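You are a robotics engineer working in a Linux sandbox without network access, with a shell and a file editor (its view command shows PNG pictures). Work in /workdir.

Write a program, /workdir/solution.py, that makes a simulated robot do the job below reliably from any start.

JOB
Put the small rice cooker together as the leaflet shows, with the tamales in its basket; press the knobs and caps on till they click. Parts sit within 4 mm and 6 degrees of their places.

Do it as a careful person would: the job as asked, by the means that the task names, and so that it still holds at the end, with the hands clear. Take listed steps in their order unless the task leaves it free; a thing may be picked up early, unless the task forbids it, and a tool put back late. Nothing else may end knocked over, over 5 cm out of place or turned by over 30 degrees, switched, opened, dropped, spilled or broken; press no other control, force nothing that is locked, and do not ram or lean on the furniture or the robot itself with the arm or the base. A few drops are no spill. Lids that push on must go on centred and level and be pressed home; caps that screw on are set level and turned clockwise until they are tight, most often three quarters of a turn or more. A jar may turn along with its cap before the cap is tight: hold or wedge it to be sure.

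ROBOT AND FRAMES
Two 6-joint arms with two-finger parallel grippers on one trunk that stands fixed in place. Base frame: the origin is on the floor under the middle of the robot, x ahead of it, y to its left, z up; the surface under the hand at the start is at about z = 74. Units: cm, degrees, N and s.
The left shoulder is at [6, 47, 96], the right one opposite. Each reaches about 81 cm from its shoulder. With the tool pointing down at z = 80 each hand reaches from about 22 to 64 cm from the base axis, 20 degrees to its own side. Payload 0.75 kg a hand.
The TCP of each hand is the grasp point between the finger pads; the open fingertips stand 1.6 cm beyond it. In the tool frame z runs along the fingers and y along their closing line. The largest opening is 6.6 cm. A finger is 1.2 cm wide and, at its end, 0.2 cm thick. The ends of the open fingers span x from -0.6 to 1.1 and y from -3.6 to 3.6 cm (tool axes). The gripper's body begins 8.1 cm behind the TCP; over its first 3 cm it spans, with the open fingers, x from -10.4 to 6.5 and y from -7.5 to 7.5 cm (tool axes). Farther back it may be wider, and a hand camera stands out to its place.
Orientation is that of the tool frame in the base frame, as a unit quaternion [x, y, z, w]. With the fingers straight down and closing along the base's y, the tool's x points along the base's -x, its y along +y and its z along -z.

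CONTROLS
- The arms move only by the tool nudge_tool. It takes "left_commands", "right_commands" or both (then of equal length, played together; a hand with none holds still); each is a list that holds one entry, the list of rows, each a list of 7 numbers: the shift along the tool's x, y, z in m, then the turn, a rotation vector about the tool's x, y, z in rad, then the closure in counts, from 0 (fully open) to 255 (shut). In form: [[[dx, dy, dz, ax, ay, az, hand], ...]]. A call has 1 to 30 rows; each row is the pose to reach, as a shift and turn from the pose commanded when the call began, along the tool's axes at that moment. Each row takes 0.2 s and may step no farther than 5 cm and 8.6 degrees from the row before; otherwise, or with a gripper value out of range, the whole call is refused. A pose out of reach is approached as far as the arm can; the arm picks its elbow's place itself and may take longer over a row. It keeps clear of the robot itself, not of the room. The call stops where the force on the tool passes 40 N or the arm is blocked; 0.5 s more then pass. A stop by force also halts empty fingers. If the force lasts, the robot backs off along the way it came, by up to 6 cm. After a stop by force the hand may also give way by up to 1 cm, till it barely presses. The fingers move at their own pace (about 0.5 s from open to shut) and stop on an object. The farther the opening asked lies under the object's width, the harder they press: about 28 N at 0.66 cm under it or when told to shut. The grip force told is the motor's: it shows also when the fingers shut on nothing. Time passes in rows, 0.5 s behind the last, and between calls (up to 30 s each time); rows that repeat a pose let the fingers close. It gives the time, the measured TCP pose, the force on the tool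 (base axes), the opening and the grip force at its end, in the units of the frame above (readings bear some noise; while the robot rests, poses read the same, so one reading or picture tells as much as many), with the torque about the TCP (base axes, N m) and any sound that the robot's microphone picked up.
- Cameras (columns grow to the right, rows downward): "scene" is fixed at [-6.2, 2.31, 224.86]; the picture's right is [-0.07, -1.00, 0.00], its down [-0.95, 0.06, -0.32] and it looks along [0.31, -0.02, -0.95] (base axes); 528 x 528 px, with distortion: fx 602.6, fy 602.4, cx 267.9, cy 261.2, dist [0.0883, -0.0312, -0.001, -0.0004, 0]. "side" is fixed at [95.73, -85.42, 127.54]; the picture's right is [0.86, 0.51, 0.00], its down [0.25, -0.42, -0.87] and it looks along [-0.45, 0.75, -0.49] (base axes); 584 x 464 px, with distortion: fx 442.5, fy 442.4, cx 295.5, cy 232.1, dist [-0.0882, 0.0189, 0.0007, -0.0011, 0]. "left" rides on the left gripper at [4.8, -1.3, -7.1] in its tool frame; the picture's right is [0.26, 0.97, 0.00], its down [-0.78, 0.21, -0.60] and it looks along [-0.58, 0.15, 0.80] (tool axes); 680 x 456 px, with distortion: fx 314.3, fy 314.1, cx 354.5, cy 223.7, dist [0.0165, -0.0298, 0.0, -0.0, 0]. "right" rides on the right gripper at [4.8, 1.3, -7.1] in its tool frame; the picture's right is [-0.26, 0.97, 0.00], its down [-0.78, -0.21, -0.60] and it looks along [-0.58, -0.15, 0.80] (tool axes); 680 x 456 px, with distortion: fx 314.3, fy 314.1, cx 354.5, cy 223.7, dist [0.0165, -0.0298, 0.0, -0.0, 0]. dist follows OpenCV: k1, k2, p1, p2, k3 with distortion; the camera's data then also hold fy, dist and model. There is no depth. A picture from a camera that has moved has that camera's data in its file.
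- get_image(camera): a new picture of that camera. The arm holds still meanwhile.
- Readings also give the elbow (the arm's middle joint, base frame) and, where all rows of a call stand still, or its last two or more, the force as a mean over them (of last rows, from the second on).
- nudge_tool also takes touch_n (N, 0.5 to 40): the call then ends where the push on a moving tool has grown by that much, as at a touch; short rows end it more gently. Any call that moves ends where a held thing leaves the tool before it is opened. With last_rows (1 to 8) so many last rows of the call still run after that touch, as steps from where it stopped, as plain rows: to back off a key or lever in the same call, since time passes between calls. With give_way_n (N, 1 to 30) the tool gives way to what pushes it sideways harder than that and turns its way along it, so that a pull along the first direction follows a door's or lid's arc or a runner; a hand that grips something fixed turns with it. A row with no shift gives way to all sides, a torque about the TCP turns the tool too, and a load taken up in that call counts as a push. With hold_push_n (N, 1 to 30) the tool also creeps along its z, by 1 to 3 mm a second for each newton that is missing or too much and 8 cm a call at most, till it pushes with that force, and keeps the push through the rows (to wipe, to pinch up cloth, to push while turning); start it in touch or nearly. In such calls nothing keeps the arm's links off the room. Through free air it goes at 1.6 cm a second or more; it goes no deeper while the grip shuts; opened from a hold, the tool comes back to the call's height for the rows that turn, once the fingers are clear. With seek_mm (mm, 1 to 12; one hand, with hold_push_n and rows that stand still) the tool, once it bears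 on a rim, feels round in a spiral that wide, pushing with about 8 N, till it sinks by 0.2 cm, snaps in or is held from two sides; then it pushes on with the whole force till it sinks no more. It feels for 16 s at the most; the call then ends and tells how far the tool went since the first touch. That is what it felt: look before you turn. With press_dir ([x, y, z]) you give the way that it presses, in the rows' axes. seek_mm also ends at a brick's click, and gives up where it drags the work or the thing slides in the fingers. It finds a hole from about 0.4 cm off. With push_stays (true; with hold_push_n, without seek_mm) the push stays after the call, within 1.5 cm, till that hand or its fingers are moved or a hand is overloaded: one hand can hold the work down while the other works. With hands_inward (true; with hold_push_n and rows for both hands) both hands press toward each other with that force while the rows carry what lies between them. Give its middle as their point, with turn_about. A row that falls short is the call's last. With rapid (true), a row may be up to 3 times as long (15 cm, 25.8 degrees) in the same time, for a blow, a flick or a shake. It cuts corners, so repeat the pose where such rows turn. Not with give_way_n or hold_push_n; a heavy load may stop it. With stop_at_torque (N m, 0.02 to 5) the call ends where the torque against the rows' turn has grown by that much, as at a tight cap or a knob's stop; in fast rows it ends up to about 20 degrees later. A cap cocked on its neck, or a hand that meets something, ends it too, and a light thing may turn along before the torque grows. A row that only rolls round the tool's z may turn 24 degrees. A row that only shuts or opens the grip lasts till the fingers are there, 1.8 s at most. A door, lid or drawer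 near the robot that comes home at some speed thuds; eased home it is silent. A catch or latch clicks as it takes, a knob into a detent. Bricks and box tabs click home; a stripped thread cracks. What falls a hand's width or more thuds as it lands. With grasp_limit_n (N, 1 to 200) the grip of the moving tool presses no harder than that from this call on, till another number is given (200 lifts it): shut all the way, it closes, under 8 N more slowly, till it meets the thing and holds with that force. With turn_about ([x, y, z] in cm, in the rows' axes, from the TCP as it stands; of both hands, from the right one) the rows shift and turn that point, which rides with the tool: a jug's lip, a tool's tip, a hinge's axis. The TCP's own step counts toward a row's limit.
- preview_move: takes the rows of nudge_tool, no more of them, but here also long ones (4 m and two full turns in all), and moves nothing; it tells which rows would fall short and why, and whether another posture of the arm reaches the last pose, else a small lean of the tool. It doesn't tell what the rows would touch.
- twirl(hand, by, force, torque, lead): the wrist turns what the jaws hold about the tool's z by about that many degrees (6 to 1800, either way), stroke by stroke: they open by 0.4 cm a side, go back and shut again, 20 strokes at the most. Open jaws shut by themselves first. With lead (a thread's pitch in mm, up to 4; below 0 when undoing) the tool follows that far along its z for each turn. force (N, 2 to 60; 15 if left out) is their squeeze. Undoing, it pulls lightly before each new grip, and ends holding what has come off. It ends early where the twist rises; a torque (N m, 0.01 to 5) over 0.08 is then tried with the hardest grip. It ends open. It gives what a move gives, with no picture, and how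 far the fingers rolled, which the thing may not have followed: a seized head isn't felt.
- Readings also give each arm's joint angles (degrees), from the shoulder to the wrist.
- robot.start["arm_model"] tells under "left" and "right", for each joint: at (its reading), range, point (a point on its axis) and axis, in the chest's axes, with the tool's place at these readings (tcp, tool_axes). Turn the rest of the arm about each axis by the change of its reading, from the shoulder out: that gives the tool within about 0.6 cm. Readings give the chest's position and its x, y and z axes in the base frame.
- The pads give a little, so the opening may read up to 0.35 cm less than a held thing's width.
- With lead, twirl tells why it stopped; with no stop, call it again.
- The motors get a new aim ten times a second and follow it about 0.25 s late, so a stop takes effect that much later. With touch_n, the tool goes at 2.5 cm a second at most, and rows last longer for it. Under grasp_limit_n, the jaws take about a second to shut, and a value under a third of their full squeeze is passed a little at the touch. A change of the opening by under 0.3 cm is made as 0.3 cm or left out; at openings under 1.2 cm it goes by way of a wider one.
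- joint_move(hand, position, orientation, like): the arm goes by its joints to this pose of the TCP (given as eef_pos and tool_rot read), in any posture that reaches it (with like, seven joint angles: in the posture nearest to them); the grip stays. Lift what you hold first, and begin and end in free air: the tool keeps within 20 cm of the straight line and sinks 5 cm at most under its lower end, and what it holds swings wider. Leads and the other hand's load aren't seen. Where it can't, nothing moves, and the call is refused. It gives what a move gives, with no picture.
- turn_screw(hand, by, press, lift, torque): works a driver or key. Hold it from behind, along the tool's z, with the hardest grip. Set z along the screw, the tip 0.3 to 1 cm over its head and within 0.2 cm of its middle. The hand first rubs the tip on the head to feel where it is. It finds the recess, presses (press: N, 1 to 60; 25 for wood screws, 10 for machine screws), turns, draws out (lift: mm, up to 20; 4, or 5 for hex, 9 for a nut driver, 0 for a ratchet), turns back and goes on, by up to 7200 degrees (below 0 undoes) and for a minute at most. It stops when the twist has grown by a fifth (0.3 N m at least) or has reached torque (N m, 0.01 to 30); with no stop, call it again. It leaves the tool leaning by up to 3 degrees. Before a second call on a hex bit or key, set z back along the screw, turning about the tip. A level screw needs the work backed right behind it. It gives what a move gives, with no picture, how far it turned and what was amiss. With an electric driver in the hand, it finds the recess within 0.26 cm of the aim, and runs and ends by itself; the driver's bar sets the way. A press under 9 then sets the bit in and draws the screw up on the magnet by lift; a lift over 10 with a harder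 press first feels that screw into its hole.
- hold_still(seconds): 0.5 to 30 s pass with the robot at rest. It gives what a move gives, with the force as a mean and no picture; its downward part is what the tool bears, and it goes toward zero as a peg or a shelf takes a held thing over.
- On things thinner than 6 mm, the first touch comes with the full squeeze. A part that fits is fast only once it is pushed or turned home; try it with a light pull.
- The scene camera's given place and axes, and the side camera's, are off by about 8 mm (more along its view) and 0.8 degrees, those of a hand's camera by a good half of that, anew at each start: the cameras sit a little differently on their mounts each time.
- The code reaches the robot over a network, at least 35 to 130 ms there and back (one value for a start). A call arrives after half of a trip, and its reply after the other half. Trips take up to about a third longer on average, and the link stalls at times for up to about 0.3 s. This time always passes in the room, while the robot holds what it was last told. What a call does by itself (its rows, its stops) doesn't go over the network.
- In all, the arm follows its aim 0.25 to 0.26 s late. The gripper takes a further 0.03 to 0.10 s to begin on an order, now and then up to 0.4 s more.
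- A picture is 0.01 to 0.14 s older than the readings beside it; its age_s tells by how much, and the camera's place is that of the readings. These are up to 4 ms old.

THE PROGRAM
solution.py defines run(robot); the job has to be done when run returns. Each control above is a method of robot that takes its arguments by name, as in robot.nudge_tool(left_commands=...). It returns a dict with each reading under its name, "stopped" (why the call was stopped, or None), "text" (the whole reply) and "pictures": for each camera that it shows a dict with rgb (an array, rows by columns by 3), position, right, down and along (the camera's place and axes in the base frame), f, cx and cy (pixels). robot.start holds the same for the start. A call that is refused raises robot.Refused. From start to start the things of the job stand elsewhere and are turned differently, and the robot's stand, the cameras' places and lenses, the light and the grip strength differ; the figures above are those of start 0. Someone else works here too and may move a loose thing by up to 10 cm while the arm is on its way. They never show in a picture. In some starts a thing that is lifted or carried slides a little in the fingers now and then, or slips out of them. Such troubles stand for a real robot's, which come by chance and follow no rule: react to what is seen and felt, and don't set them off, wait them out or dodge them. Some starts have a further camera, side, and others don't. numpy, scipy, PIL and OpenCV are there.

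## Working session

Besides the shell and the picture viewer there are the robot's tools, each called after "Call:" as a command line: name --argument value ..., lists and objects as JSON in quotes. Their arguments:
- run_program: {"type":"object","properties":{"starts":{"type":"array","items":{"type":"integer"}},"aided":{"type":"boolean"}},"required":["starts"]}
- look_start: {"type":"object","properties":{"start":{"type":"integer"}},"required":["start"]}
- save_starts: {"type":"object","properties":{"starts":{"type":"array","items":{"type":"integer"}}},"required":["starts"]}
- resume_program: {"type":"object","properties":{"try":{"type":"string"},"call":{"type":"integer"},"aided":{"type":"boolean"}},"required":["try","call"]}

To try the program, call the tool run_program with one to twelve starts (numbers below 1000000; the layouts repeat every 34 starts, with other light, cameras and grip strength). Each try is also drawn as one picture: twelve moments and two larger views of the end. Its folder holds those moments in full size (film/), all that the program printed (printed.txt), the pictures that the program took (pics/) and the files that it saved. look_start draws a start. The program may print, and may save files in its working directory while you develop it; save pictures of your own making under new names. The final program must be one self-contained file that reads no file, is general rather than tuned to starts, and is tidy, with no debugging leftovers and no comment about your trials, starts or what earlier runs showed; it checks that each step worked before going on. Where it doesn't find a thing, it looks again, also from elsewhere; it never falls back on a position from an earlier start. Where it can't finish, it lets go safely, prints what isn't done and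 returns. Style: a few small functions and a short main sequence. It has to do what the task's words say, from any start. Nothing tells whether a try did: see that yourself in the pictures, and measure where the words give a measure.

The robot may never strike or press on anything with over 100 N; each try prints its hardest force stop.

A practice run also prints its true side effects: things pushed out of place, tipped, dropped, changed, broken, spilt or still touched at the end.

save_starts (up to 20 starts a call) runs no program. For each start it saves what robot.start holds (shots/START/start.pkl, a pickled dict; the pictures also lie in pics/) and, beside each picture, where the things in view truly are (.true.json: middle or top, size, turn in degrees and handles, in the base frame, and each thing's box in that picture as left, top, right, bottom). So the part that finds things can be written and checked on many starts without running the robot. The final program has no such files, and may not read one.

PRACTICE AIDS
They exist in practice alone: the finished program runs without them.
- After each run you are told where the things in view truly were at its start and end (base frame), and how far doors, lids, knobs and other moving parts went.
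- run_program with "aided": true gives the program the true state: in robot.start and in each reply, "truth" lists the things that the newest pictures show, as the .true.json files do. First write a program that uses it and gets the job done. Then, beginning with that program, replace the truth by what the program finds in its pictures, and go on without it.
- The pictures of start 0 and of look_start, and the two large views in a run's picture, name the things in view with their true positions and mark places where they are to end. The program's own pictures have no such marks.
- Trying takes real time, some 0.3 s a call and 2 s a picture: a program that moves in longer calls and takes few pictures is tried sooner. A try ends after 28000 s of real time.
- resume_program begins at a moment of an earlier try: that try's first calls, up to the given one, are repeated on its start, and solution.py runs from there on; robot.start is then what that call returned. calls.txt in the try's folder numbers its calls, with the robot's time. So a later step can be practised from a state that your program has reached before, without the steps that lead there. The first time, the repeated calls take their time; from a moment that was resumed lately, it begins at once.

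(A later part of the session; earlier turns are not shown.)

```bash
cd /workdir; cat src/g_plan.py src/h_cell.py
```

```text
# ---------------------------------------------------------------- planning

BACK_OFF = 5.0
ROUND = np.arange(0, 360, 10)

# Where the pads can take a part: upright poses with their costs, the width, and how much wider the fingers let go.
Hold = namedtuple("Hold", "poses costs width room")
Move = namedtuple("Move", "cost arm grasp target final")


def round_hold(height, radius, offsets=(0,)):
    poses = np.vstack([upright((0, 0, height), ROUND) @ frame(offset * EX) for offset in offsets])
    return Hold(poses, 1.5 * np.repeat(np.abs(offsets), len(ROUND)), 2 * radius, 1.6)


def wall_hold(height, radius, thickness):
    poses = np.vstack([upright((0, 0, height), ROUND) @ upright(radius * EX, side) for side in (90, -90)])
    return Hold(poses, np.zeros(len(poses)), thickness, 2.2)


def length_hold(height, middle, width):
    along, lean, yaw = np.array(list(itertools.product(range(-2, 3), range(-14, 15, 7), (0, 180)))).T
    poses = frame(middle * EZ, turn(EX, lean)) @ upright(along[:, None] * EX + (height - middle) * EZ, yaw)
    return Hold(poses, 0.05 * along ** 2 + np.abs(lean) / 9, width, 0.7)


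HOLDS = {
    "timer knob": round_hold(1.45, 1.35), "button cap": round_hold(1.38, 1.05), "vent cap": round_hold(1.4, 1.45),
    "lid knob": round_hold(1.4, 1.9), "float valve": round_hold(2.35, 0.79), "drip cup": round_hold(4.35, 2.29),
    "paddle holder": round_hold(5.6, 1.99), "paddle": round_hold(8.0, 0.9, (0, 0.3, -0.3)),
    "inner lid": round_hold(2.6, 0.8), "outer lid": round_hold(3.55, 1.7), "tamale": length_hold(1.7, 1.14, 2.7),
    "pot": wall_hold(8.5, 7.4, 0.2), "basket": wall_hold(3.7, 8.245, 0.25), "body": wall_hold(9.8, 8.52, 1.4),
}


@functools.cache
def grasps(name):
    """All tool poses, in the part's frame, in which it can be held, and how little each is liked."""
    hold, tilts = HOLDS[name], np.arange(-175, 180, 5)[:, None]
    poses = hold.poses @ frame(rotation=pointing(0, tilts)) @ frame(-PAD)
    return poses.reshape(-1, 4, 4), (np.square((tilts - 20) / 70) + hold.costs).ravel()


def gaps(centres, radii, things, floor=TABLE + 0.4):
    """For stacks of balls: the least distance, up to 3 cm, from the things, the table, the wall and the platform."""
    points, shape = centres.reshape(-1, 3), centres.shape[:-1]
    (x, y, z), radii = points.T, np.broadcast_to(radii, shape).ravel()
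    least = np.minimum(np.min([z - floor, 62.5 - y, np.maximum(x - 19.3, z - 83.5)], 0) - radii, 3)
    for thing in things:
        corners, reach = apply(thing.pose, thing.shape.corners), radii[:, None] + 3
        near = np.all((points > corners.min(0) - reach) & (points < corners.max(0) + reach), 1)
        if near.any():
            least[near] = np.minimum(least[near], thing.shape.distance(apply(inv(thing.pose), points[near])) - radii[near])
    return least.reshape(shape).min(-1)


def strain(q):
    """How awkward joint angles are; infinite where they cannot be reached."""
    spare = np.minimum(q - JOINT_RANGE[0], JOINT_RANGE[1] - q)
    cost = np.sum(np.square((1 - spare / (10, 6, 30, 50, 15, 40)).clip(0)), -1) + np.square((3.4 - q[..., 2] / 7).clip(0))
    return np.where(np.all(spare > 0, -1), cost, np.inf)


def grasp_costs(arm, name, pose, holds, rise, things):
    """For a part at a pose: the cost of each grasp, with room to lift the part and to back off."""
    tools = pose @ holds
    ways = [tools, shifted(tools, rise * EZ), tools @ frame(-2 * EZ), tools @ frame(-BACK_OFF * EZ)]
    cost, least = np.where(tools[:, 2, 2] < -0.2, 0.0, np.inf), np.full(len(tools), 3.0)
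    for way in ways:
        ok = np.isfinite(cost)
        cost[ok] = np.maximum(cost[ok], strain(arm.solve(way[ok])))
    floor = min(lowest(name, pose), TABLE + 0.4)
    for way, part in zip(ways, (pose, shifted(pose, rise * EZ), pose, pose)):
        ok = np.isfinite(cost) & (least > 0.1)
        if ok.any():
            centres, radii = arm.balls(arm.solve(way[ok]), HOLDS[name].width + HOLDS[name].room)
            radii -= 0.2 * (radii < 0.3)
            least[ok] = np.minimum(least[ok], gaps(centres, radii, [*things, Thing(name, part)], floor))
    return np.where(least > 0.1, cost + (6 if name == "tamale" else 2) * np.square((1 - least / 0.7).clip(0)), np.inf)


def first_costs(arms, part, lift, things):
    """For each arm the cost of taking the part up in each grasp; grasps like those that failed cost more."""
    holds, dislike = grasps(part.name)
    return [dislike + grasp_costs(arm, part.name, part.pose, holds, lift, things)
            + sum(1.5 * np.exp(-np.square(angle(holds[:, :3, 2], move.grasp[:3, 2]) / 25))
                  for move in part.failures if move.arm is arm) for arm in arms]


def best_move(arms, name, holds, first, targets, rise, things):
    """The cheapest way to one of the (pose, cost) targets, given each arm's cost for taking up each grasp."""
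    best = Move(np.inf, None, None, None, True)
    for (target, extra), (arm, costs) in itertools.product(sorted(targets, key=lambda t: t[1]), zip(arms, first)):
        ok = np.flatnonzero(costs + extra < best.cost)
        if len(ok):
            total = costs[ok] + extra + grasp_costs(arm, name, target, holds[ok], rise, things)
            if total.min() < best.cost:
                best = Move(total.min(), arm, holds[ok[total.argmin()]], target, True)
    return best


def plan(arms, part, lift, targets, rise, things, rests):
    """The next move for a part: straight to a target or, where that is awkward, to a rest on the table."""
    (holds, dislike), name = grasps(part.name), part.name
    first = first_costs(arms, part, lift, things)
    best = best_move(arms, name, holds, first, targets, rise, things)
    if best.cost < 3.0 + min(extra for _, extra in targets) or np.isinf(first).all():
        return best
    last = [dislike + np.min([extra + grasp_costs(arm, name, target, holds, rise, things) for target, extra in targets], 0)
            for arm in arms]
    for count, rest in enumerate(rests):
        onward = best_move(arms, name, holds, last, [(rest, 2.0)], 2, things).cost
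        if onward < best.cost:
            move = best_move(arms, name, holds, first, [(rest, onward)], 2, things)
            best = move._replace(final=False) if move.cost < best.cost else best
        if best.cost < 2.5 + np.min(first) + np.min(last) + 0.01 * count:
            break
    return best


def route(arm, goal, clearance):
    """Joint angles by which the arm gets to those of the goal clear of everything, or None."""
    ends = np.array([arm.q, goal])
    poses, room, stops = arm.pose_at(ends), clearance(ends), ends

    def spare(q):
        """The clearances at these joint angles, leaving out where it is as tight as at a nearby end of the way."""
        away, free = np.linalg.norm(arm.pose_at(q)[:, None, :3, 3] - poses[:, :3, 3], axis=2), clearance(q)
        return np.where(free > (room - 0.2 + 0.15 * away).min(1), 3, free)

    @functools.cache
    def margin(i, j):
        count = int(np.abs(stops[i] - stops[j]) @ [1, 1, 0.8, 0.3, 0.4, 0.2] / 1.2) + 2
        return spare(np.linspace(stops[i], stops[j], count)).min()

    for pose in poses:
        inward = unit((arm.shoulder[:3, 3] - pose[:3, 3]) * [1, 1, 0])
        shifts = np.array(list(itertools.product((3, 7, 12, 18, 25), (0, 5, 12), (0, -8, 8))))
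        q = arm.solve(shifted(pose, shifts @ [EZ, inward, np.cross(EZ, inward)]))
        stops = np.vstack([stops, q[np.isfinite(strain(q))]])
    for least in (1.8, 1.0, 0.3):
        usable = spare(stops) > least
        lengths = np.where(usable & usable[:, None], np.linalg.norm(stops - stops[:, None], axis=2) + 8, np.inf)
        while (onto := dijkstra(lengths, indices=1, return_predecessors=True)[1])[0] >= 0:
            way = [0]
            while way[-1] != 1:
                way.append(onto[way[-1]])
            tight = next((leg for leg in zip(way, way[1:]) if margin(*sorted(leg)) <= least), None)
            if tight is None:
                return stops[way[1:]]
            lengths[tight, tight[::-1]] = np.inf
# ---------------------------------------------------------------- the robot at its table

# Spots for the left hand (mirrored for the right): x, y, z, azimuth and tilt.
REST, TUCKED = (22, 28, 106, -45, 0), (7, 19, 104, -88, 0)
TOUR = ((34, 20, 102, -45, 10), (20, 16, 102, -20, 0), (38, 6, 103, -10, 15), (45, 22, 104, -85, 15),
        (52, 42, 102, -40, 0), (36, 48, 101, -80, 10), (22, 46, 101, 0, 0))
SURE, FAIR, FAINT = 0.4, 0.3, 0.22
# The heights over the table at which a part may lie that has fallen on the cooker.
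FALLS = {"pot": (4.5, 11), "basket": (12.5,), "tamale": (14,), "inner lid": (17,), "outer lid": (17.5,)}


def around(point, reach):
    return np.maximum(point[:2] - reach, WHOLE_TABLE[0]), point[:2] + reach


def spot(arm, x, y, z, azimuth, tilt):
    return joint_angles(inv(arm.shoulder) @ frame((x, y * arm.side, z), pointing(azimuth * arm.side, tilt)))


def visit(arm, place):
    """Goes straight to a spot high over the table."""
    for _ in range(3):
        with contextlib.suppress(Trouble):
            return arm.go([spot(arm, *place)])


class Cell:
    """The two arms, the things on the table and the belief that ties them together."""

    def __init__(self, robot):
        self.robot, self.belief, self.things, self.lost = robot, Belief(), [], set()
        self.mats = self.bounds = None
        self.arms = [Arm(robot, self.belief, name) for name in ("left", "right")]
        self.arms[0].partner, self.arms[1].partner = self.arms[::-1]
        self.overhead = self.belief.doubt(Node(camera_pose(robot.start["pictures"]["scene"])), spread(1, 0.8))

    def named(self, name):
        return [thing for thing in self.things if thing.name == name]

    def others(self, thing):
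        return [other for other in self.things if other is not thing]

    def clearance(self, arm, q):
        """For stacks of joint angles: how far the arm and its load keep from everything."""
        centres, radii = arm.balls(q, arm.opening)
        if arm.held:
            points, sizes = arm.held.shape.skin
            points = apply(arm.pose_at(q) @ inv(arm.tool.pose) @ arm.held.pose, points)
            centres, radii = np.concatenate([centres, points], 1), np.r_[radii, sizes]
        partner, sizes = arm.partner.balls(arm.partner.q, WIDEST)
        apart = np.linalg.norm(centres[:, :, None] - partner[sizes > 1.5], axis=3) - sizes[sizes > 1.5] - radii[:, None]
        return np.minimum(gaps(centres, radii, self.others(arm.held)), apart.min((1, 2)) - 3)

    def travel(self, arm, goal):
        """Takes the arm to these joint angles, round whatever is in the way."""
        if not np.isfinite(goal).all():
            raise Trouble(f"the {arm.name} arm cannot reach there")
        if np.abs(goal - arm.q).max() > 2:
            way = route(arm, goal, functools.partial(self.clearance, arm))
            if way is None:
                raise Trouble(f"the {arm.name} arm has no clear way")
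            for stop in way:
                arm.go([stop])

    def withdraw(self, arm):
        self.travel(arm, spot(arm, *REST))

    def picture(self, arm=None):
        name = arm.name if arm else "scene"
        return self.robot.get_image(camera=name)["pictures"][name]

    def align(self, arm, pictures):
        """Fits the camera's mount to the fingers, which stand out dark and sharp in the mean of its pictures."""
        mean = np.float32(np.mean([picture["rgb"] for picture in pictures], 0))
        view = View({**pictures[0], "rgb": mean}, arm.camera)
        fingers = Thing("fingers", np.eye(4), arm.tool, finger_edges(arm.opening))
        points, _, normals, _ = view.outline(fingers, [])
        shifts, steps = 0.1 * np.mgrid[-12:13, -12:13, -18:19].reshape(3, -1).T, []
        for batch in np.array_split(shifts @ arm.tool.pose[:3, :3].T, 25):
            pixels = view.project(points - batch[:, None])
            steps.extend(np.abs(sample(mean, pixels + 3 * normals) - sample(mean, pixels - 3 * normals)).sum((1, 2)))
        arm.camera.local = shifted(arm.camera.local, shifts[np.argmax(steps)])
        for _ in range(4):
            self.belief.fit([view], [fingers], [], (4, 2))

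    def view(self, arm=None, picture=None):
        """A picture, a new one if none is given, from a hand or from overhead, less the arms."""
        view = View(picture or self.picture(arm), arm.camera if arm else self.overhead)
        for seen in self.arms:
            if seen is arm:
                view.free = view.without([apply(arm.tool.pose, hull) for hull in finger_hulls(arm.opening)], 5)
            else:
                view.cover(*seen.balls(seen.q, seen.opening))
        return view

    def register(self, view):
        """Corrects the arm's model from one picture of known things, however far off it still is."""
        belief, things, before, outcomes = self.belief, self.things, self.belief.save(), []
        belief.follow([view])
        amounts = {thing: view.outline(thing, things)[3].sum() for thing in things if thing.name in BIG}
        seen = sorted((thing for thing in amounts if amounts[thing] > 30), key=lambda thing: -amounts[thing])
        for first in range(len(seen)):
            for thing in seen[first:] + seen[:first]:
                belief.lock(view, thing, things)
            belief.fit([view], seen, things, (10, 6, 3, 2))
            shares, sizes = np.array([view.support(thing, things) for thing in seen]).T
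            outcomes.append((shares @ sizes / (sizes.sum() + 8), belief.save()))
            belief.restore(before)
            if outcomes[-1][0] > 0.55:
                break
        share, state = max(outcomes, key=lambda outcome: outcome[0], default=(0, before))
        belief.restore(state if share > 0.42 else before)
        belief.follow([view])
        return share > 0.42

    def discover(self, name, views, least, slack=0.3, **where):
        """Adds the thing to the known ones if the views show it."""
        thing, score = find(name, views, self.things, **where)
        note("find", name, round(score, 2))  # DBG
        if score > least:
            self.things.append(thing)
            self.put(thing, thing.pose, slack)
        return score > least

    def put(self, thing, pose, slack=0.3):
        """Takes the thing to rest on the table in about this pose; a small one that seems level is level."""
        tilt = looseness(thing.name)[0] / 2 if pose[2, 2] > 0.7 else 7
        if tilt > 1.9 and pose[2, 2] > np.cos(np.radians(4.5)):
            pose, tilt = upright(pose[:3, 3], heading(pose[:3, 0])), 0.5
        thing.parent, thing.local = None, pose
        self.attach(thing, None, spread((slack, slack, 0.2), (tilt, tilt, 3)))
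        self.lost.discard(thing)

    def survey(self):
        """Calibrates the arms against the big parts on a tour of the table, and finds everything in its pictures."""
        belief, shots = self.belief, []
        for arm in self.arms:
            visit(arm, REST)
            visit(arm, TUCKED)
        overhead = self.view()
        self.discover("leaflet", [overhead], FAIR, 5, area=((64, -36), (86, 50)), everywhere=True)
        for name in BIG:
            self.discover(name, [overhead], SURE, 5)
        belief.fit([overhead], self.things, self.things, (3, 2))
        for arm in self.arms:
            tour = []
            for place in (REST, *TOUR, REST):
                visit(arm, place)
                tour += [(arm.q, self.picture(arm))] if place in TOUR else []
            self.align(arm, [picture for _, picture in tour])
            now = arm.q
            for q, picture in tour:
                arm.stand(q)
                view = self.view(arm, picture)
                shots.append((arm, q, view, self.register(view)))
            arm.stand(now)
        for name in BIG:
            if not self.named(name):
                self.discover(name, [view for *_, view, good in shots if good], SURE)
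        for arm, q, view, _ in shots:
            now = arm.q
            arm.stand(q)
            self.register(view)
            arm.stand(now)
        belief.fit([overhead], self.things, self.things, (3, 2))
        views = [overhead] + [view for *_, view, _ in shots]
        for name in (*KINDS, "tamale", "tamale"):
            if name == "tamale" or name != "leaflet" and not self.named(name):
                self.discover(name, views, FAIR if name in FIXTURES else FAINT)
        self.mats = find_mats(views, self.things)
        taken = np.vstack([apply(thing.pose, thing.shape.corners[thing.shape.corners[:, 2] < 1])[:, :2] for thing in self.things])
        self.bounds = np.array([taken.min(0), taken.max(0)]).clip((24, -58), (72, 58))

    def track(self, views, thing, turns=()):
        """Finds the thing in the views, anywhere within its doubt, or else turned about its axis. Tells how well it fits."""
        belief, before, outcomes = self.belief, self.belief.save(), []
        for yaw in (0, *turns):
            for guides in ([], views, views[::-1][:1]):
                thing.local = thing.local @ upright((0, 0, 0), yaw)
                if turns:
                    belief.doubt(thing, [np.r_[0, 0, 0, 0.1 * thing.local[:3, 2]]], 1)
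                for view in guides:
                    belief.lock(view, thing, self.things)
                belief.fit(views, [thing], self.things, (4, 2.5), belief.grope(views, [thing], self.things))
                share = max(agreement([view], thing, self.things) for view in views)
                outcomes.append((agreement(views, thing, self.things) - abs(yaw) / 1000, share, belief.save()))
                belief.restore(before)
                if outcomes[-1][0] > 0.5:
                    break
        note("rolls", np.array([o[0] for o in outcomes])) if len(outcomes) > 3 else 0  # DBG
        _, share, state = max(outcomes, key=lambda outcome: outcome[0])
        belief.restore(state if share > FAINT else before)
        belief.follow(views)
        return share

    def orient(self, views, thing):
        """Turns a round thing about its axis to where its ribs or holes fit best."""
        start, period = thing.local, KINDS[thing.name].period

        def score(yaw):
            thing.local = start @ upright((0, 0, 0), yaw)
            return agreement(views, thing, self.things) - 0.01 * abs(yaw) ** 0.3

        thing.local = start @ upright((0, 0, 0), max(np.arange(-period / 2, period / 2, 2), key=score))

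    def refresh(self, views):
        """Fits everything that the views show near where it is believed to be."""
        for thing in self.things:
            if thing.parent is None:
                self.belief.doubt(thing, spread((0.03, 0.03, 0.005), (0.02, 0.02, 0.1 * (KINDS[thing.name].period > 0))), 1)
        self.belief.follow(views)
        seen = [thing for thing in self.things
                if thing.name != "leaflet" and max(view.support(thing, self.things, 4)[0] for view in views) > SURE]
        self.belief.fit(views, seen, self.things, (6, 3, 2))

    def attach(self, thing, parent, deviations):
        """From now on the thing moves with this node."""
        thing.local = inv(parent.pose) @ thing.pose if parent else thing.pose
        thing.parent = parent
        self.belief.doubt(thing, deviations * ([1] * 5 + [KINDS[thing.name].period > 0]) + 1e-3)

    def search(self, thing):
        """Finds a thing that is not where it was, from more and more places, which differ from time to time."""
        last, views, known = thing.pose[:3, 3], [], self.others(thing)
        levels = FALLS.get(thing.name, ())
        places = TOUR + self.belief.random.uniform(-1, 1, np.shape(TOUR)) * (3, 3, 1, 15, 4) + (0, 0, 1, 0, 4)
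        stops = sorted(itertools.product(self.arms, places), key=lambda stop: np.linalg.norm(
            apply(stop[0].pose_at(spot(stop[0], *stop[1])), (-10, 0, 25))[:2] - last[:2]))
        for count, (arm, place) in enumerate(stops, 1):
            with contextlib.suppress(Trouble):
                self.withdraw(arm.partner)
                if arm.opening < WIDEST - 0.3:
                    self.withdraw(arm)
                    arm.set_fingers(WIDEST)
                self.travel(arm, spot(arm, *place))
                views.append(self.view(arm))
                self.refresh(views[-1:])
            if count in (2, 4, 8, len(stops)) and views:
                areas = [(around(last, 14) if count < 8 else WHOLE_TABLE, 0.0)]
                areas += [(around(body.pose[:3, 3], 10), level) for body in self.named("body") if count > 2 for level in levels]
                present = [other for other in known if not other.rides_on(thing)]
                found, score = max((find(thing.name, views, present, area, fallen=thing.name in WATCHED, level=level)
                                    for area, level in areas), key=lambda option: option[1])
                note("search", thing.name, count, round(score, 2), found and found.pose[:3, 3], found and angle(found.pose[:3, 2], EZ).round())  # DBG
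                if score > (SURE if count < len(stops) else FAIR):
                    self.things = [*known, thing]
                    return self.put(thing, found.pose)
        raise Trouble(f"the {thing.name} is nowhere to be seen")

    def rests(self, part, near=(35, 0), ghosts=()):
        """Poses in which the part can be put down on a free place, level unless it is big; its own place first."""
        others, options = [*self.others(part), *ghosts], []
        for stance in stances(part.name):
            standing = stance.odds == 1
            if standing != (part.pose[2, 2] > 0.7) and standing == (part.name in TOP_HEAVY):
                continue
            margin = min(stance.length, 6) + 0.3
            places = np.vstack([table_grid(2.5, self.bounds[0] + margin, self.bounds[1] - margin).reshape(-1, 3), part.pose[:3, 3]])
            disc = np.vstack([turn(EZ, ROUND) @ EX * share for share in (1, 0.7, 0.35)])
            mat = on_mats(self.mats, places[:, None] + disc * (stance.length + 1.5 * (part.name not in BIG)))
            places[:, 2] = TABLE + 0.4 * mat.any(1)
            room = np.vstack([disc * stance.length + height * EZ for height in (1.5, 7.5)])
            places = places[(gaps(places[:, None] + room, 0.5, others, 0) > 1.5) & (mat.all(1) | ~mat.any(1) | (part.name in BIG))]
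            away = np.linalg.norm(places[:, None, :2] - [near, part.pose[:2, 3]], axis=2)
            order = np.where(away[:, 1] < 0.1, 0, away[:, 0])
            yaws = range(0, 360, 60 if standing and not KINDS[part.name].period else 30)
            options += [(order[i], [upright(places[i], yaw) @ stance.pose for yaw in yaws]) for i in np.argsort(order)[:50]]
        return [pose for _, poses in sorted(options, key=lambda option: option[0]) for pose in poses]
```

```bash
cd /workdir; sed -n 1,360p src/i_job.py
```

```text
# ---------------------------------------------------------------- handling

# A part, the one that bears it, its place on that and its turn against the body; the height over that place
# where it has to find its way in, the height where it is clear of everything, and whether it clicks.
Step = namedtuple("Step", "name base offset yaw entry clear click")
STEPS = (
    Step("timer knob", "body", (-2.6, -12.9, 4.04), 0, 0.78, 0.9, True),
    Step("button cap", "body", (2.6, -12.9, 4.04), 0, 0.78, 0.9, True),
    Step("pot", "body", (0, 0, 3.98), 0, 7.45, 7.6, False),
    Step("basket", "pot", (0, 0, 8.63), 0, 0.6, 0.8, False),
    Step("tamale", "basket", (0, 4.24, 1.2), 0, 0.0, 0.5, False),
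    Step("tamale", "basket", (0, -4.24, 1.2), 0, 0.0, 0.5, False),
    Step("tamale", "basket", (0, 0, 1.2), 0, 0.0, 0.5, False),
    Step("inner lid", "basket", (0, 0, 4.28), 0, 0.7, 0.8, False),
    Step("outer lid", "inner lid", (0, 0, 0.2), 0, 2.0, 4.2, False),
    Step("float valve", "outer lid", (-5.5, 0, 1.15), 0, 1.22, 1.3, False),
    Step("vent cap", "outer lid", (5.5, 0, 2.4), 0, 0.9, 1.2, True),
    Step("lid knob", "inner lid", (0, 0, 4.2), 0, 0.9, 1.0, True),
    Step("paddle holder", "body", (9.3, -8.4, 3.95), 0, 4.45, 4.5, False),
    Step("drip cup", "body", (-9.3, -8.4, 5.22), 0, 3.18, 3.2, False),
    Step("paddle", "paddle holder", (0, 0, 0.45), 47.9, 5.65, 5.8, False),
)
HOVER = 2.4
TURNABLE = ("basket", "outer lid")
ROLLS = (-14, 14, -28, 28)

# Where a part is tried, three times a look, relative to where it is believed to go in.
PECKS = np.vstack([np.zeros((2, 3)), turn(EZ, 137.5 * np.arange(16)) @ EX * np.linspace(0.08, 0.25, 16)[:, None]])


def ideal(step):
    """The part's place in the body's frame."""
    below = next((ideal(other) for other in STEPS if other.name == step.base), np.eye(4))
    return below @ upright(step.offset, step.yaw)


def seat(things, step, trueness=0.0):
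    """Where the part belongs: on its base as that now sits or, with more trueness, as that ought to sit."""
    base, body = (next(thing for thing in things if thing.name == name) for name in (step.base, "body"))
    axes = body.pose[:3, :3]
    if step.base in TURNABLE:
        axes = axes @ turn(EZ, wrap(heading((inv(body.pose) @ base.pose)[:3, 0]), KINDS[step.base].period))
    pose = frame(base.pose[:3, 3], axes) @ upright(step.offset, step.yaw)
    return twisted(pose, twist_between(pose, body.pose @ ideal(step)) * trueness * [1, 1, 0, 0, 0, 1])


def variants(step):
    """The poses, relative to the seat, in which the part may be let go, and how little each is liked."""
    turns = [upright((0, 0, 0), yaw) for yaw in range(0, 360, KINDS[step.name].period or 10)]
    if step.name == "tamale":
        return [(frame(drop * EZ, turn(EX, lean)) @ pose, abs(lean) / 7)
                for pose in turns for lean, drop in ((0, 0.4), (7, 0.2), (-7, 0.2), (14, 0.25), (-14, 0.25))]
    if step.name == "paddle":
        return [(pose @ upright((0, 0, 0), skew), abs(skew) / 4) for pose in turns for skew in (0, 12, -12)]
    return [(shifted(pose, 0.4 * EZ * (step.name == "pot")), 0.0) for pose in turns]


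def misfit(part, goal):
    """How far the part's middle is aside from and above the goal, how far it tilts and how far it is turned."""
    local, kind = inv(goal) @ part.pose, KINDS[part.name]
    x, y, z = apply(local, kind.height / 2 * EZ)
    yaw = abs(wrap(heading(local[:3, 0]), kind.period)) if kind.period else 0.0
    return np.array([np.hypot(x, y), abs(z - kind.height / 2), angle(local[:3, 2], EZ), yaw])


def fault(things, part, turn_allowed=6.0):
    """How far the part is off its seat; 1 is as far as is allowed."""
    if part.step.click or part.parent is None:
        return 0.0 if part.clicked else np.inf
    allowed = np.array([0.4, 0.45, 2.6 if part.name in BIG else 6, turn_allowed])
    truenesses = (0, 0.9) if part.name in WATCHED and part.name != "paddle" else (0,)
    return max((misfit(part, seat(things, part.step, trueness)) / allowed).max() for trueness in truenesses)


def tool_goal(arm, target, rise=0.0):
    """The tool pose that brings the held part, as it now sits in the fingers, over the target."""
    part, target = arm.held, shifted(target, rise * EZ)
    held = inv(arm.tool.pose) @ part.pose
    if not KINDS[part.name].period:
        target = target @ upright((0, 0, 0), heading((arm.grasp @ held)[:3, 0]))
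    return target @ inv(held)


def loose_parts(cell):
    return [thing for thing in cell.things if thing.parent is None and thing.name not in ("body", *FIXTURES)]


def holding(arm):
    return arm.held is not None and arm.opening > HOLDS[arm.held.name].width / 2


def opening_for(cell, part, move):
    """As wide an opening as there is room for round the part."""
    hold, q = HOLDS[part.name], move.arm.solve(part.pose @ move.grasp)
    openings = np.minimum(hold.width + np.maximum([3.0, 2.0, 1.4, 0], hold.room), WIDEST)
    rooms = np.array([gaps(*move.arm.balls(q, opening), cell.things, min(lowest(part.name, part.pose), TABLE + 0.4))
                      for opening in openings])
    return openings[np.argmax(rooms > min(0.3, rooms[-1] - 0.05))]


def see_table(cell):
    """Sees from overhead that the big loose things are still where they were."""
    view = cell.view()
    for thing in cell.named("body") + loose_parts(cell):
        share, amount = view.support(thing, cell.things, 2.5)
        note("overhead", thing.name, round(share, 2), round(amount)) if amount > 110 and share < 0.45 else 0  # DBG
        if amount > 110 and share < 0.3:
            cell.lost.add(thing)
    if cell.lost:
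        raise Trouble("something has been moved")


def reach_for(cell, part, move):
    """Brings the open fingers round the part, seeing on the way that it and its neighbours are still where they were."""
    arm, planned = move.arm, part.pose
    cell.withdraw(arm.partner)
    arm.set_fingers(opening_for(cell, part, move))
    cell.travel(arm, arm.solve(part.pose @ move.grasp @ frame(-BACK_OFF * EZ)))
    if len(part.failures) < 4:
        see_table(cell)
    for close in (False, True):
        view = cell.view(arm)
        share = cell.track([view], part, ROLLS if part.name == "paddle" and part.pose[2, 2] < 0.7 else ())
        if part.name in TURNABLE and not close:
            cell.orient([view], part)
        check("pick", cell, part, share, [view])  # DBG
        if share < (FAINT if part.name == "tamale" else FAIR):
            cell.lost.add(part)
            raise Trouble(f"the {part.name} is not where it was")
        cell.refresh([view])
        if np.linalg.norm(twist_between(planned, part.pose) / spread(1.5, 12)) > 1:
            raise Trouble(f"the {part.name} stands otherwise than was thought")
        for _ in range(3):
            lag, force = arm.lag(part.pose @ move.grasp), arm.reading("contact_force")[2]
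            if 0.6 < lag[2] < 3 and force > 15:
                raise Trouble(f"something keeps the hand from the {part.name}")
            if np.linalg.norm(lag) > 0.22 and not (0 < lag[2] < 0.6 and force > 9):
                arm.move(part.pose @ move.grasp)


def grip(cell, part, move):
    """Shuts the fingers on the part, which from then on rides with them."""
    arm, width, opening = move.arm, HOLDS[part.name].width, move.arm.opening
    cell.lost.add(part)
    arm.set_fingers(0, grasp_limit_n=5 if part.name == "tamale" else 200)
    note("grip", arm.opening, arm.reading("finger_force"), arm.lag(part.pose @ move.grasp), arm.reading("contact_force"))  # DBG
    if not -0.6 < arm.opening - width < 0.3 or arm.opening < width / 2:
        arm.set_fingers(opening)
        raise Trouble(f"the fingers missed the {part.name}")
    aside = apply(inv(arm.tool.pose) @ part.pose @ move.grasp, PAD)[1]
    arm.pinch.local, arm.held, arm.grasp, arm.clicked, arm.snags = frame(PAD), part, move.grasp, False, 0
    cell.attach(part, arm.pinch, spread(0.02, 0.1))
    part.local = shifted(part.local, -aside * EY)
    cell.belief.doubt(arm.pinch, spread(0.1, 1.5 if part.name in WATCHED else 0.7))


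def lift_up(cell, arm, height):
    lifted = shifted(arm.tool.pose, height * EZ)
    for _ in range(3):
        arm.move(lifted)
        if arm.lag(lifted)[2] > -0.8:
            break
    examine(cell, arm, [cell.view(arm)])


def examine(cell, arm, views):
    """Sees how the part sits in the fingers, allowing for more and more of a slide."""
    part, best = arm.held, (-1, None)
    before = cell.belief.save()
    for scale, slide in ((1, 0), (4, 0), (4, 0.8), (4, 1.6), (4, 2.4)):
        arm.pinch.local = shifted(arm.pinch.local, -slide * arm.tool.pose[2, :3] * [1, 0, 1])
        cell.belief.doubt(arm.pinch, scale * spread((0.1, 0.03, 0.1), 1.2 if part.name in BIG else (0.4, 1, 0.4)), 1)
        share = cell.track(views, part) - 0.015 * scale - 0.05 * (slide > 0)
        best = max(best, (share, cell.belief.save()), key=lambda option: option[0])
        cell.belief.restore(before)
        if share > SURE:
            break
    cell.belief.restore(best[1])
    cell.refresh(views)
    check("held", cell, part, best[0], views)  # DBG
    if best[0] < 0.25 or not holding(arm):
        raise Trouble(f"the {part.name} has slipped")


def watch(cell, arm):
    """Takes a hand to where its camera sees the whole cooker."""
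    x, y, _ = cell.named("body")[0].pose[:3, 3]
    cell.travel(arm, spot(arm, x - 13, y * arm.side + 22, 105, -62, 30))
    if arm.opening < WIDEST - 0.3:
        arm.set_fingers(WIDEST)


def watch_blade(cell, paddle):
    """Takes a hand to where its camera sees the seated paddle's blade aslant, which shows best how it is turned."""
    away = cell.named("body")[0].pose[:3, :3] @ turn(EZ, -107) @ EX
    pose = frame((*(paddle.pose[:3, 3] + 15 * away)[:2], 105), pointing(heading(-away), 25))
    arm = min(cell.arms, key=lambda arm: strain(arm.solve(pose)))
    for hand in (arm.partner, arm):
        cell.withdraw(hand)
    arm.set_fingers(WIDEST)
    cell.travel(arm, arm.solve(pose))
    return arm


def see_cooker(cell, step, views):
    """Sees anew where the body, the step's base and the lid are, as far as they show; they may have been pushed a little."""
    for thing in cell.things:
        if thing.name == "body" or thing.parent and thing.name in (step.base, "outer lid") and thing.step is not step:
            amount = max(view.support(thing, cell.things)[1] for view in views)
            if amount > (40 if step.name in BIG else 6):
                yaw = 0.15 if thing.name == "body" else 1.5 * (thing.name in TURNABLE)
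                cell.belief.doubt(thing, spread((0.055, 0.055, 0.007), (0.02, 0.02, yaw)), 1)
                share = cell.track(views, thing)
                note("cooker", thing.name, round(share, 2), round(amount))  # DBG
                if share < FAIR and amount > 80:
                    cell.lost |= {thing, *cell.named("body")}
                    raise Trouble(f"the {thing.name} is not where it was")


def look_over(cell, step, eyes):
    """Sees how the first of the hands holds its part over the cooker."""
    views = [cell.view(eye) for eye in eyes]
    see_cooker(cell, step, views)
    examine(cell, eyes[0], views)
    check("over", cell, eyes[0].held, 0, views, step)  # DBG


def peck(cell, arm, goal, entry):
    """Comes down lightly on the entry, from just above. Tells whether the part has gone in; if not, rises again."""
    arm.move(shifted(goal, (entry + 0.3) * EZ), 0.3)
    free, aim, bent = arm.reading("contact_force")[2], shifted(goal, (entry - 0.6) * EZ), 0
    if free > 16:
        cell.lost.add(cell.named("body")[0])
        raise Trouble(f"something is in the way of the {arm.held.name}")
    for _ in range(3):
        arm.move(aim, 0.2)
        note("peck", arm.lag(goal), "of", entry, "F", free, arm.reading("contact_force"))  # DBG
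        if arm.lag(aim)[2] < 0.3:
            return True
        bent += arm.solve(aim) - arm.q
        if arm.reading("contact_force")[2] > free + 3:
            break
    arm.arrived = arm.q + bent
    arm.move(shifted(goal, (entry + 0.9) * EZ), 0.3)
    note("risen", arm.lag(goal) - entry * EZ)  # DBG
    return False


def press_home(arm, goal):
    """Pushes harder and harder, as long as the part is well in, till it clicks."""
    for force in (8, 15, 21, 27):
        if not arm.clicked and arm.lag(goal)[2] < (0.6 if force == 8 else 0.4):
            arm.push(force)
            note("push", force, arm.lag(goal), arm.reading("contact_force"))  # DBG
    arm.push(0)
    return arm.clicked


def insert(cell, step, arm, variant, eyes):
    """Lines the held part up from above, always ending on the way down, and tries round till it goes in."""
    def goal(rise=0.0):
        return tool_goal(arm, seat(cell.things, step, 0.5 * (step.name == "tamale")) @ variant, rise)

    entry, refusals = step.entry - variant[2, 3], 0
    for offsets in PECKS.reshape(-1, 3, 3):
        for rise in (step.clear + 1.2, max(entry, 0) + 0.9):
            look_over(cell, step, eyes)
            arm.move(goal(rise), 0.3)
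        for offset in offsets:
            if entry <= 0 or peck(cell, arm, shifted(goal(), offset), entry):
                for _ in range(3):
                    if arm.lag(goal())[2] > 0.2 and not arm.clicked:
                        arm.move(goal(), 0.3)
                check("down", cell, arm.held, 0, [], step)  # DBG
                if press_home(arm, goal()) if step.click else arm.lag(goal())[2] < 0.45:
                    return
                refusals += 1
                break
        arm.move(goal(step.clear + HOVER))
        cell.belief.doubt(arm.pinch, spread(0.03, (0.3, 3, 0.3)), 1)
        cell.belief.doubt(cell.named("body")[0], spread((0.1, 0.1, 0), (0, 0, 0.7)) * (step.base == "body"), 1)
        if refusals > 1:
            break
    cell.lost.add(cell.named("body")[0])
    raise Trouble(f"the {step.name} does not go in")


def settle(cell, step, arm, variant, eyes):
    """Shifts the held part within the play of its seat till it is seen to sit well."""
    for allowed in (0.12, 0.13, 0.14, 0.16, 0.18, 0.2, 0.25, np.inf):
        look_over(cell, step, eyes)
        target = seat(cell.things, step, 0.5 * (step.name != "paddle")) @ variant
        if np.all(misfit(arm.held, target) < allowed * np.array([1, 2.2, 15, 11])):
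            break
        for rise in (0.4, 0.0):
            arm.move(tool_goal(arm, target, rise), 0.2)


def inspect(cell, part, eyes):
    """Sees how a part that was let go has come to sit, and how its loose neighbours do."""
    views = [cell.view(eye) for eye in eyes]
    see_cooker(cell, part.step, views)
    for thing in [part] + [other for other in cell.named(part.name) if other is not part and other.parent]:
        cell.belief.doubt(thing, spread((0.1, 0.1, 0.01), (0.1, 0.1, 1.5 * (KINDS[part.name].period > 0))), 1)
        share = cell.track(views, thing, ROLLS if thing.name == "paddle" else ())
        if thing.name in TURNABLE:
            cell.orient(views, thing)
        _, above, tilt, _ = misfit(thing, seat(cell.things, thing.step))
        check("placed", cell, thing, share, views, thing.step)  # DBG
        if share < FAIR and thing is part and not part.clicked:
            raise Trouble(f"the {part.name} is not to be seen in its place")
        if above < 0.25 and tilt < (1.6 if part.name in BIG else 3) and part.name != "paddle":
            cell.belief.level(thing, part.step.offset[2])
    cell.refresh(views)
    cell.lost.discard(part)
    check("final", cell, part, fault(cell.things, part), [], part.step)  # DBG


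def place(cell, step, arm, variant, engaged):
    """Puts the held part in its seat unless it is engaged there, lets go of it and looks how it has come to sit."""
    part, eyes = arm.held, [arm, arm.partner] if step.name in WATCHED else [arm]
    if not engaged:
        cell.travel(arm, arm.solve(tool_goal(arm, seat(cell.things, step) @ variant, step.clear + HOVER)))
    for eye in eyes[1:]:
        watch(cell, eye)
    if not engaged:
        insert(cell, step, arm, variant, eyes)
    if step.name in WATCHED:
        settle(cell, step, arm, variant, eyes)
    goal = seat(cell.things, step)
    x, y, _ = (inv(goal) @ part.pose)[:3, 3] * (step.name in WATCHED)
    part.parent, part.local = None, goal @ upright((x, y, 0), heading((inv(goal) @ part.pose)[:3, 0]))
    cell.attach(part, cell.named(step.base)[0], spread((0.15, 0.15, 0.2), 2) if not step.click else spread(0.05, 0.5))
    part.clicked, part.placings = step.click, part.placings + 1
    let_go(arm)
    if step.name in BIG:
        watch(cell, arm)
    inspect(cell, part, [watch_blade(cell, part)] if step.name == "paddle" else eyes)


def let_go(arm):
    """Opens the fingers, wider if they lean and the part may roll, and backs off."""
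    hold, arm.held = HOLDS[arm.held.name], None
    arm.set_fingers(hold.width + hold.room + 3 * abs(arm.tool.pose[2, 1]))
    arm.move(arm.tool.pose @ frame(-BACK_OFF * EZ))


def put_down(cell, arm, target):
    """Lowers the held part to the target on the table, and lets go of it."""
    part = arm.held
    with contextlib.suppress(Trouble):
        arm.move(tool_goal(arm, target, 0.8))
        for _ in range(3):
            if arm.lag(tool_goal(arm, target))[2] > 0.15 and arm.reading("contact_force")[2] < 9:
                arm.move(tool_goal(arm, target, -0.1), 0.2)
    cell.put(part, twisted(target, twist_between(target, part.pose) * [1, 1, 0, 0, 0, 1]))
    let_go(arm)


def carry(cell, arm, target):
```

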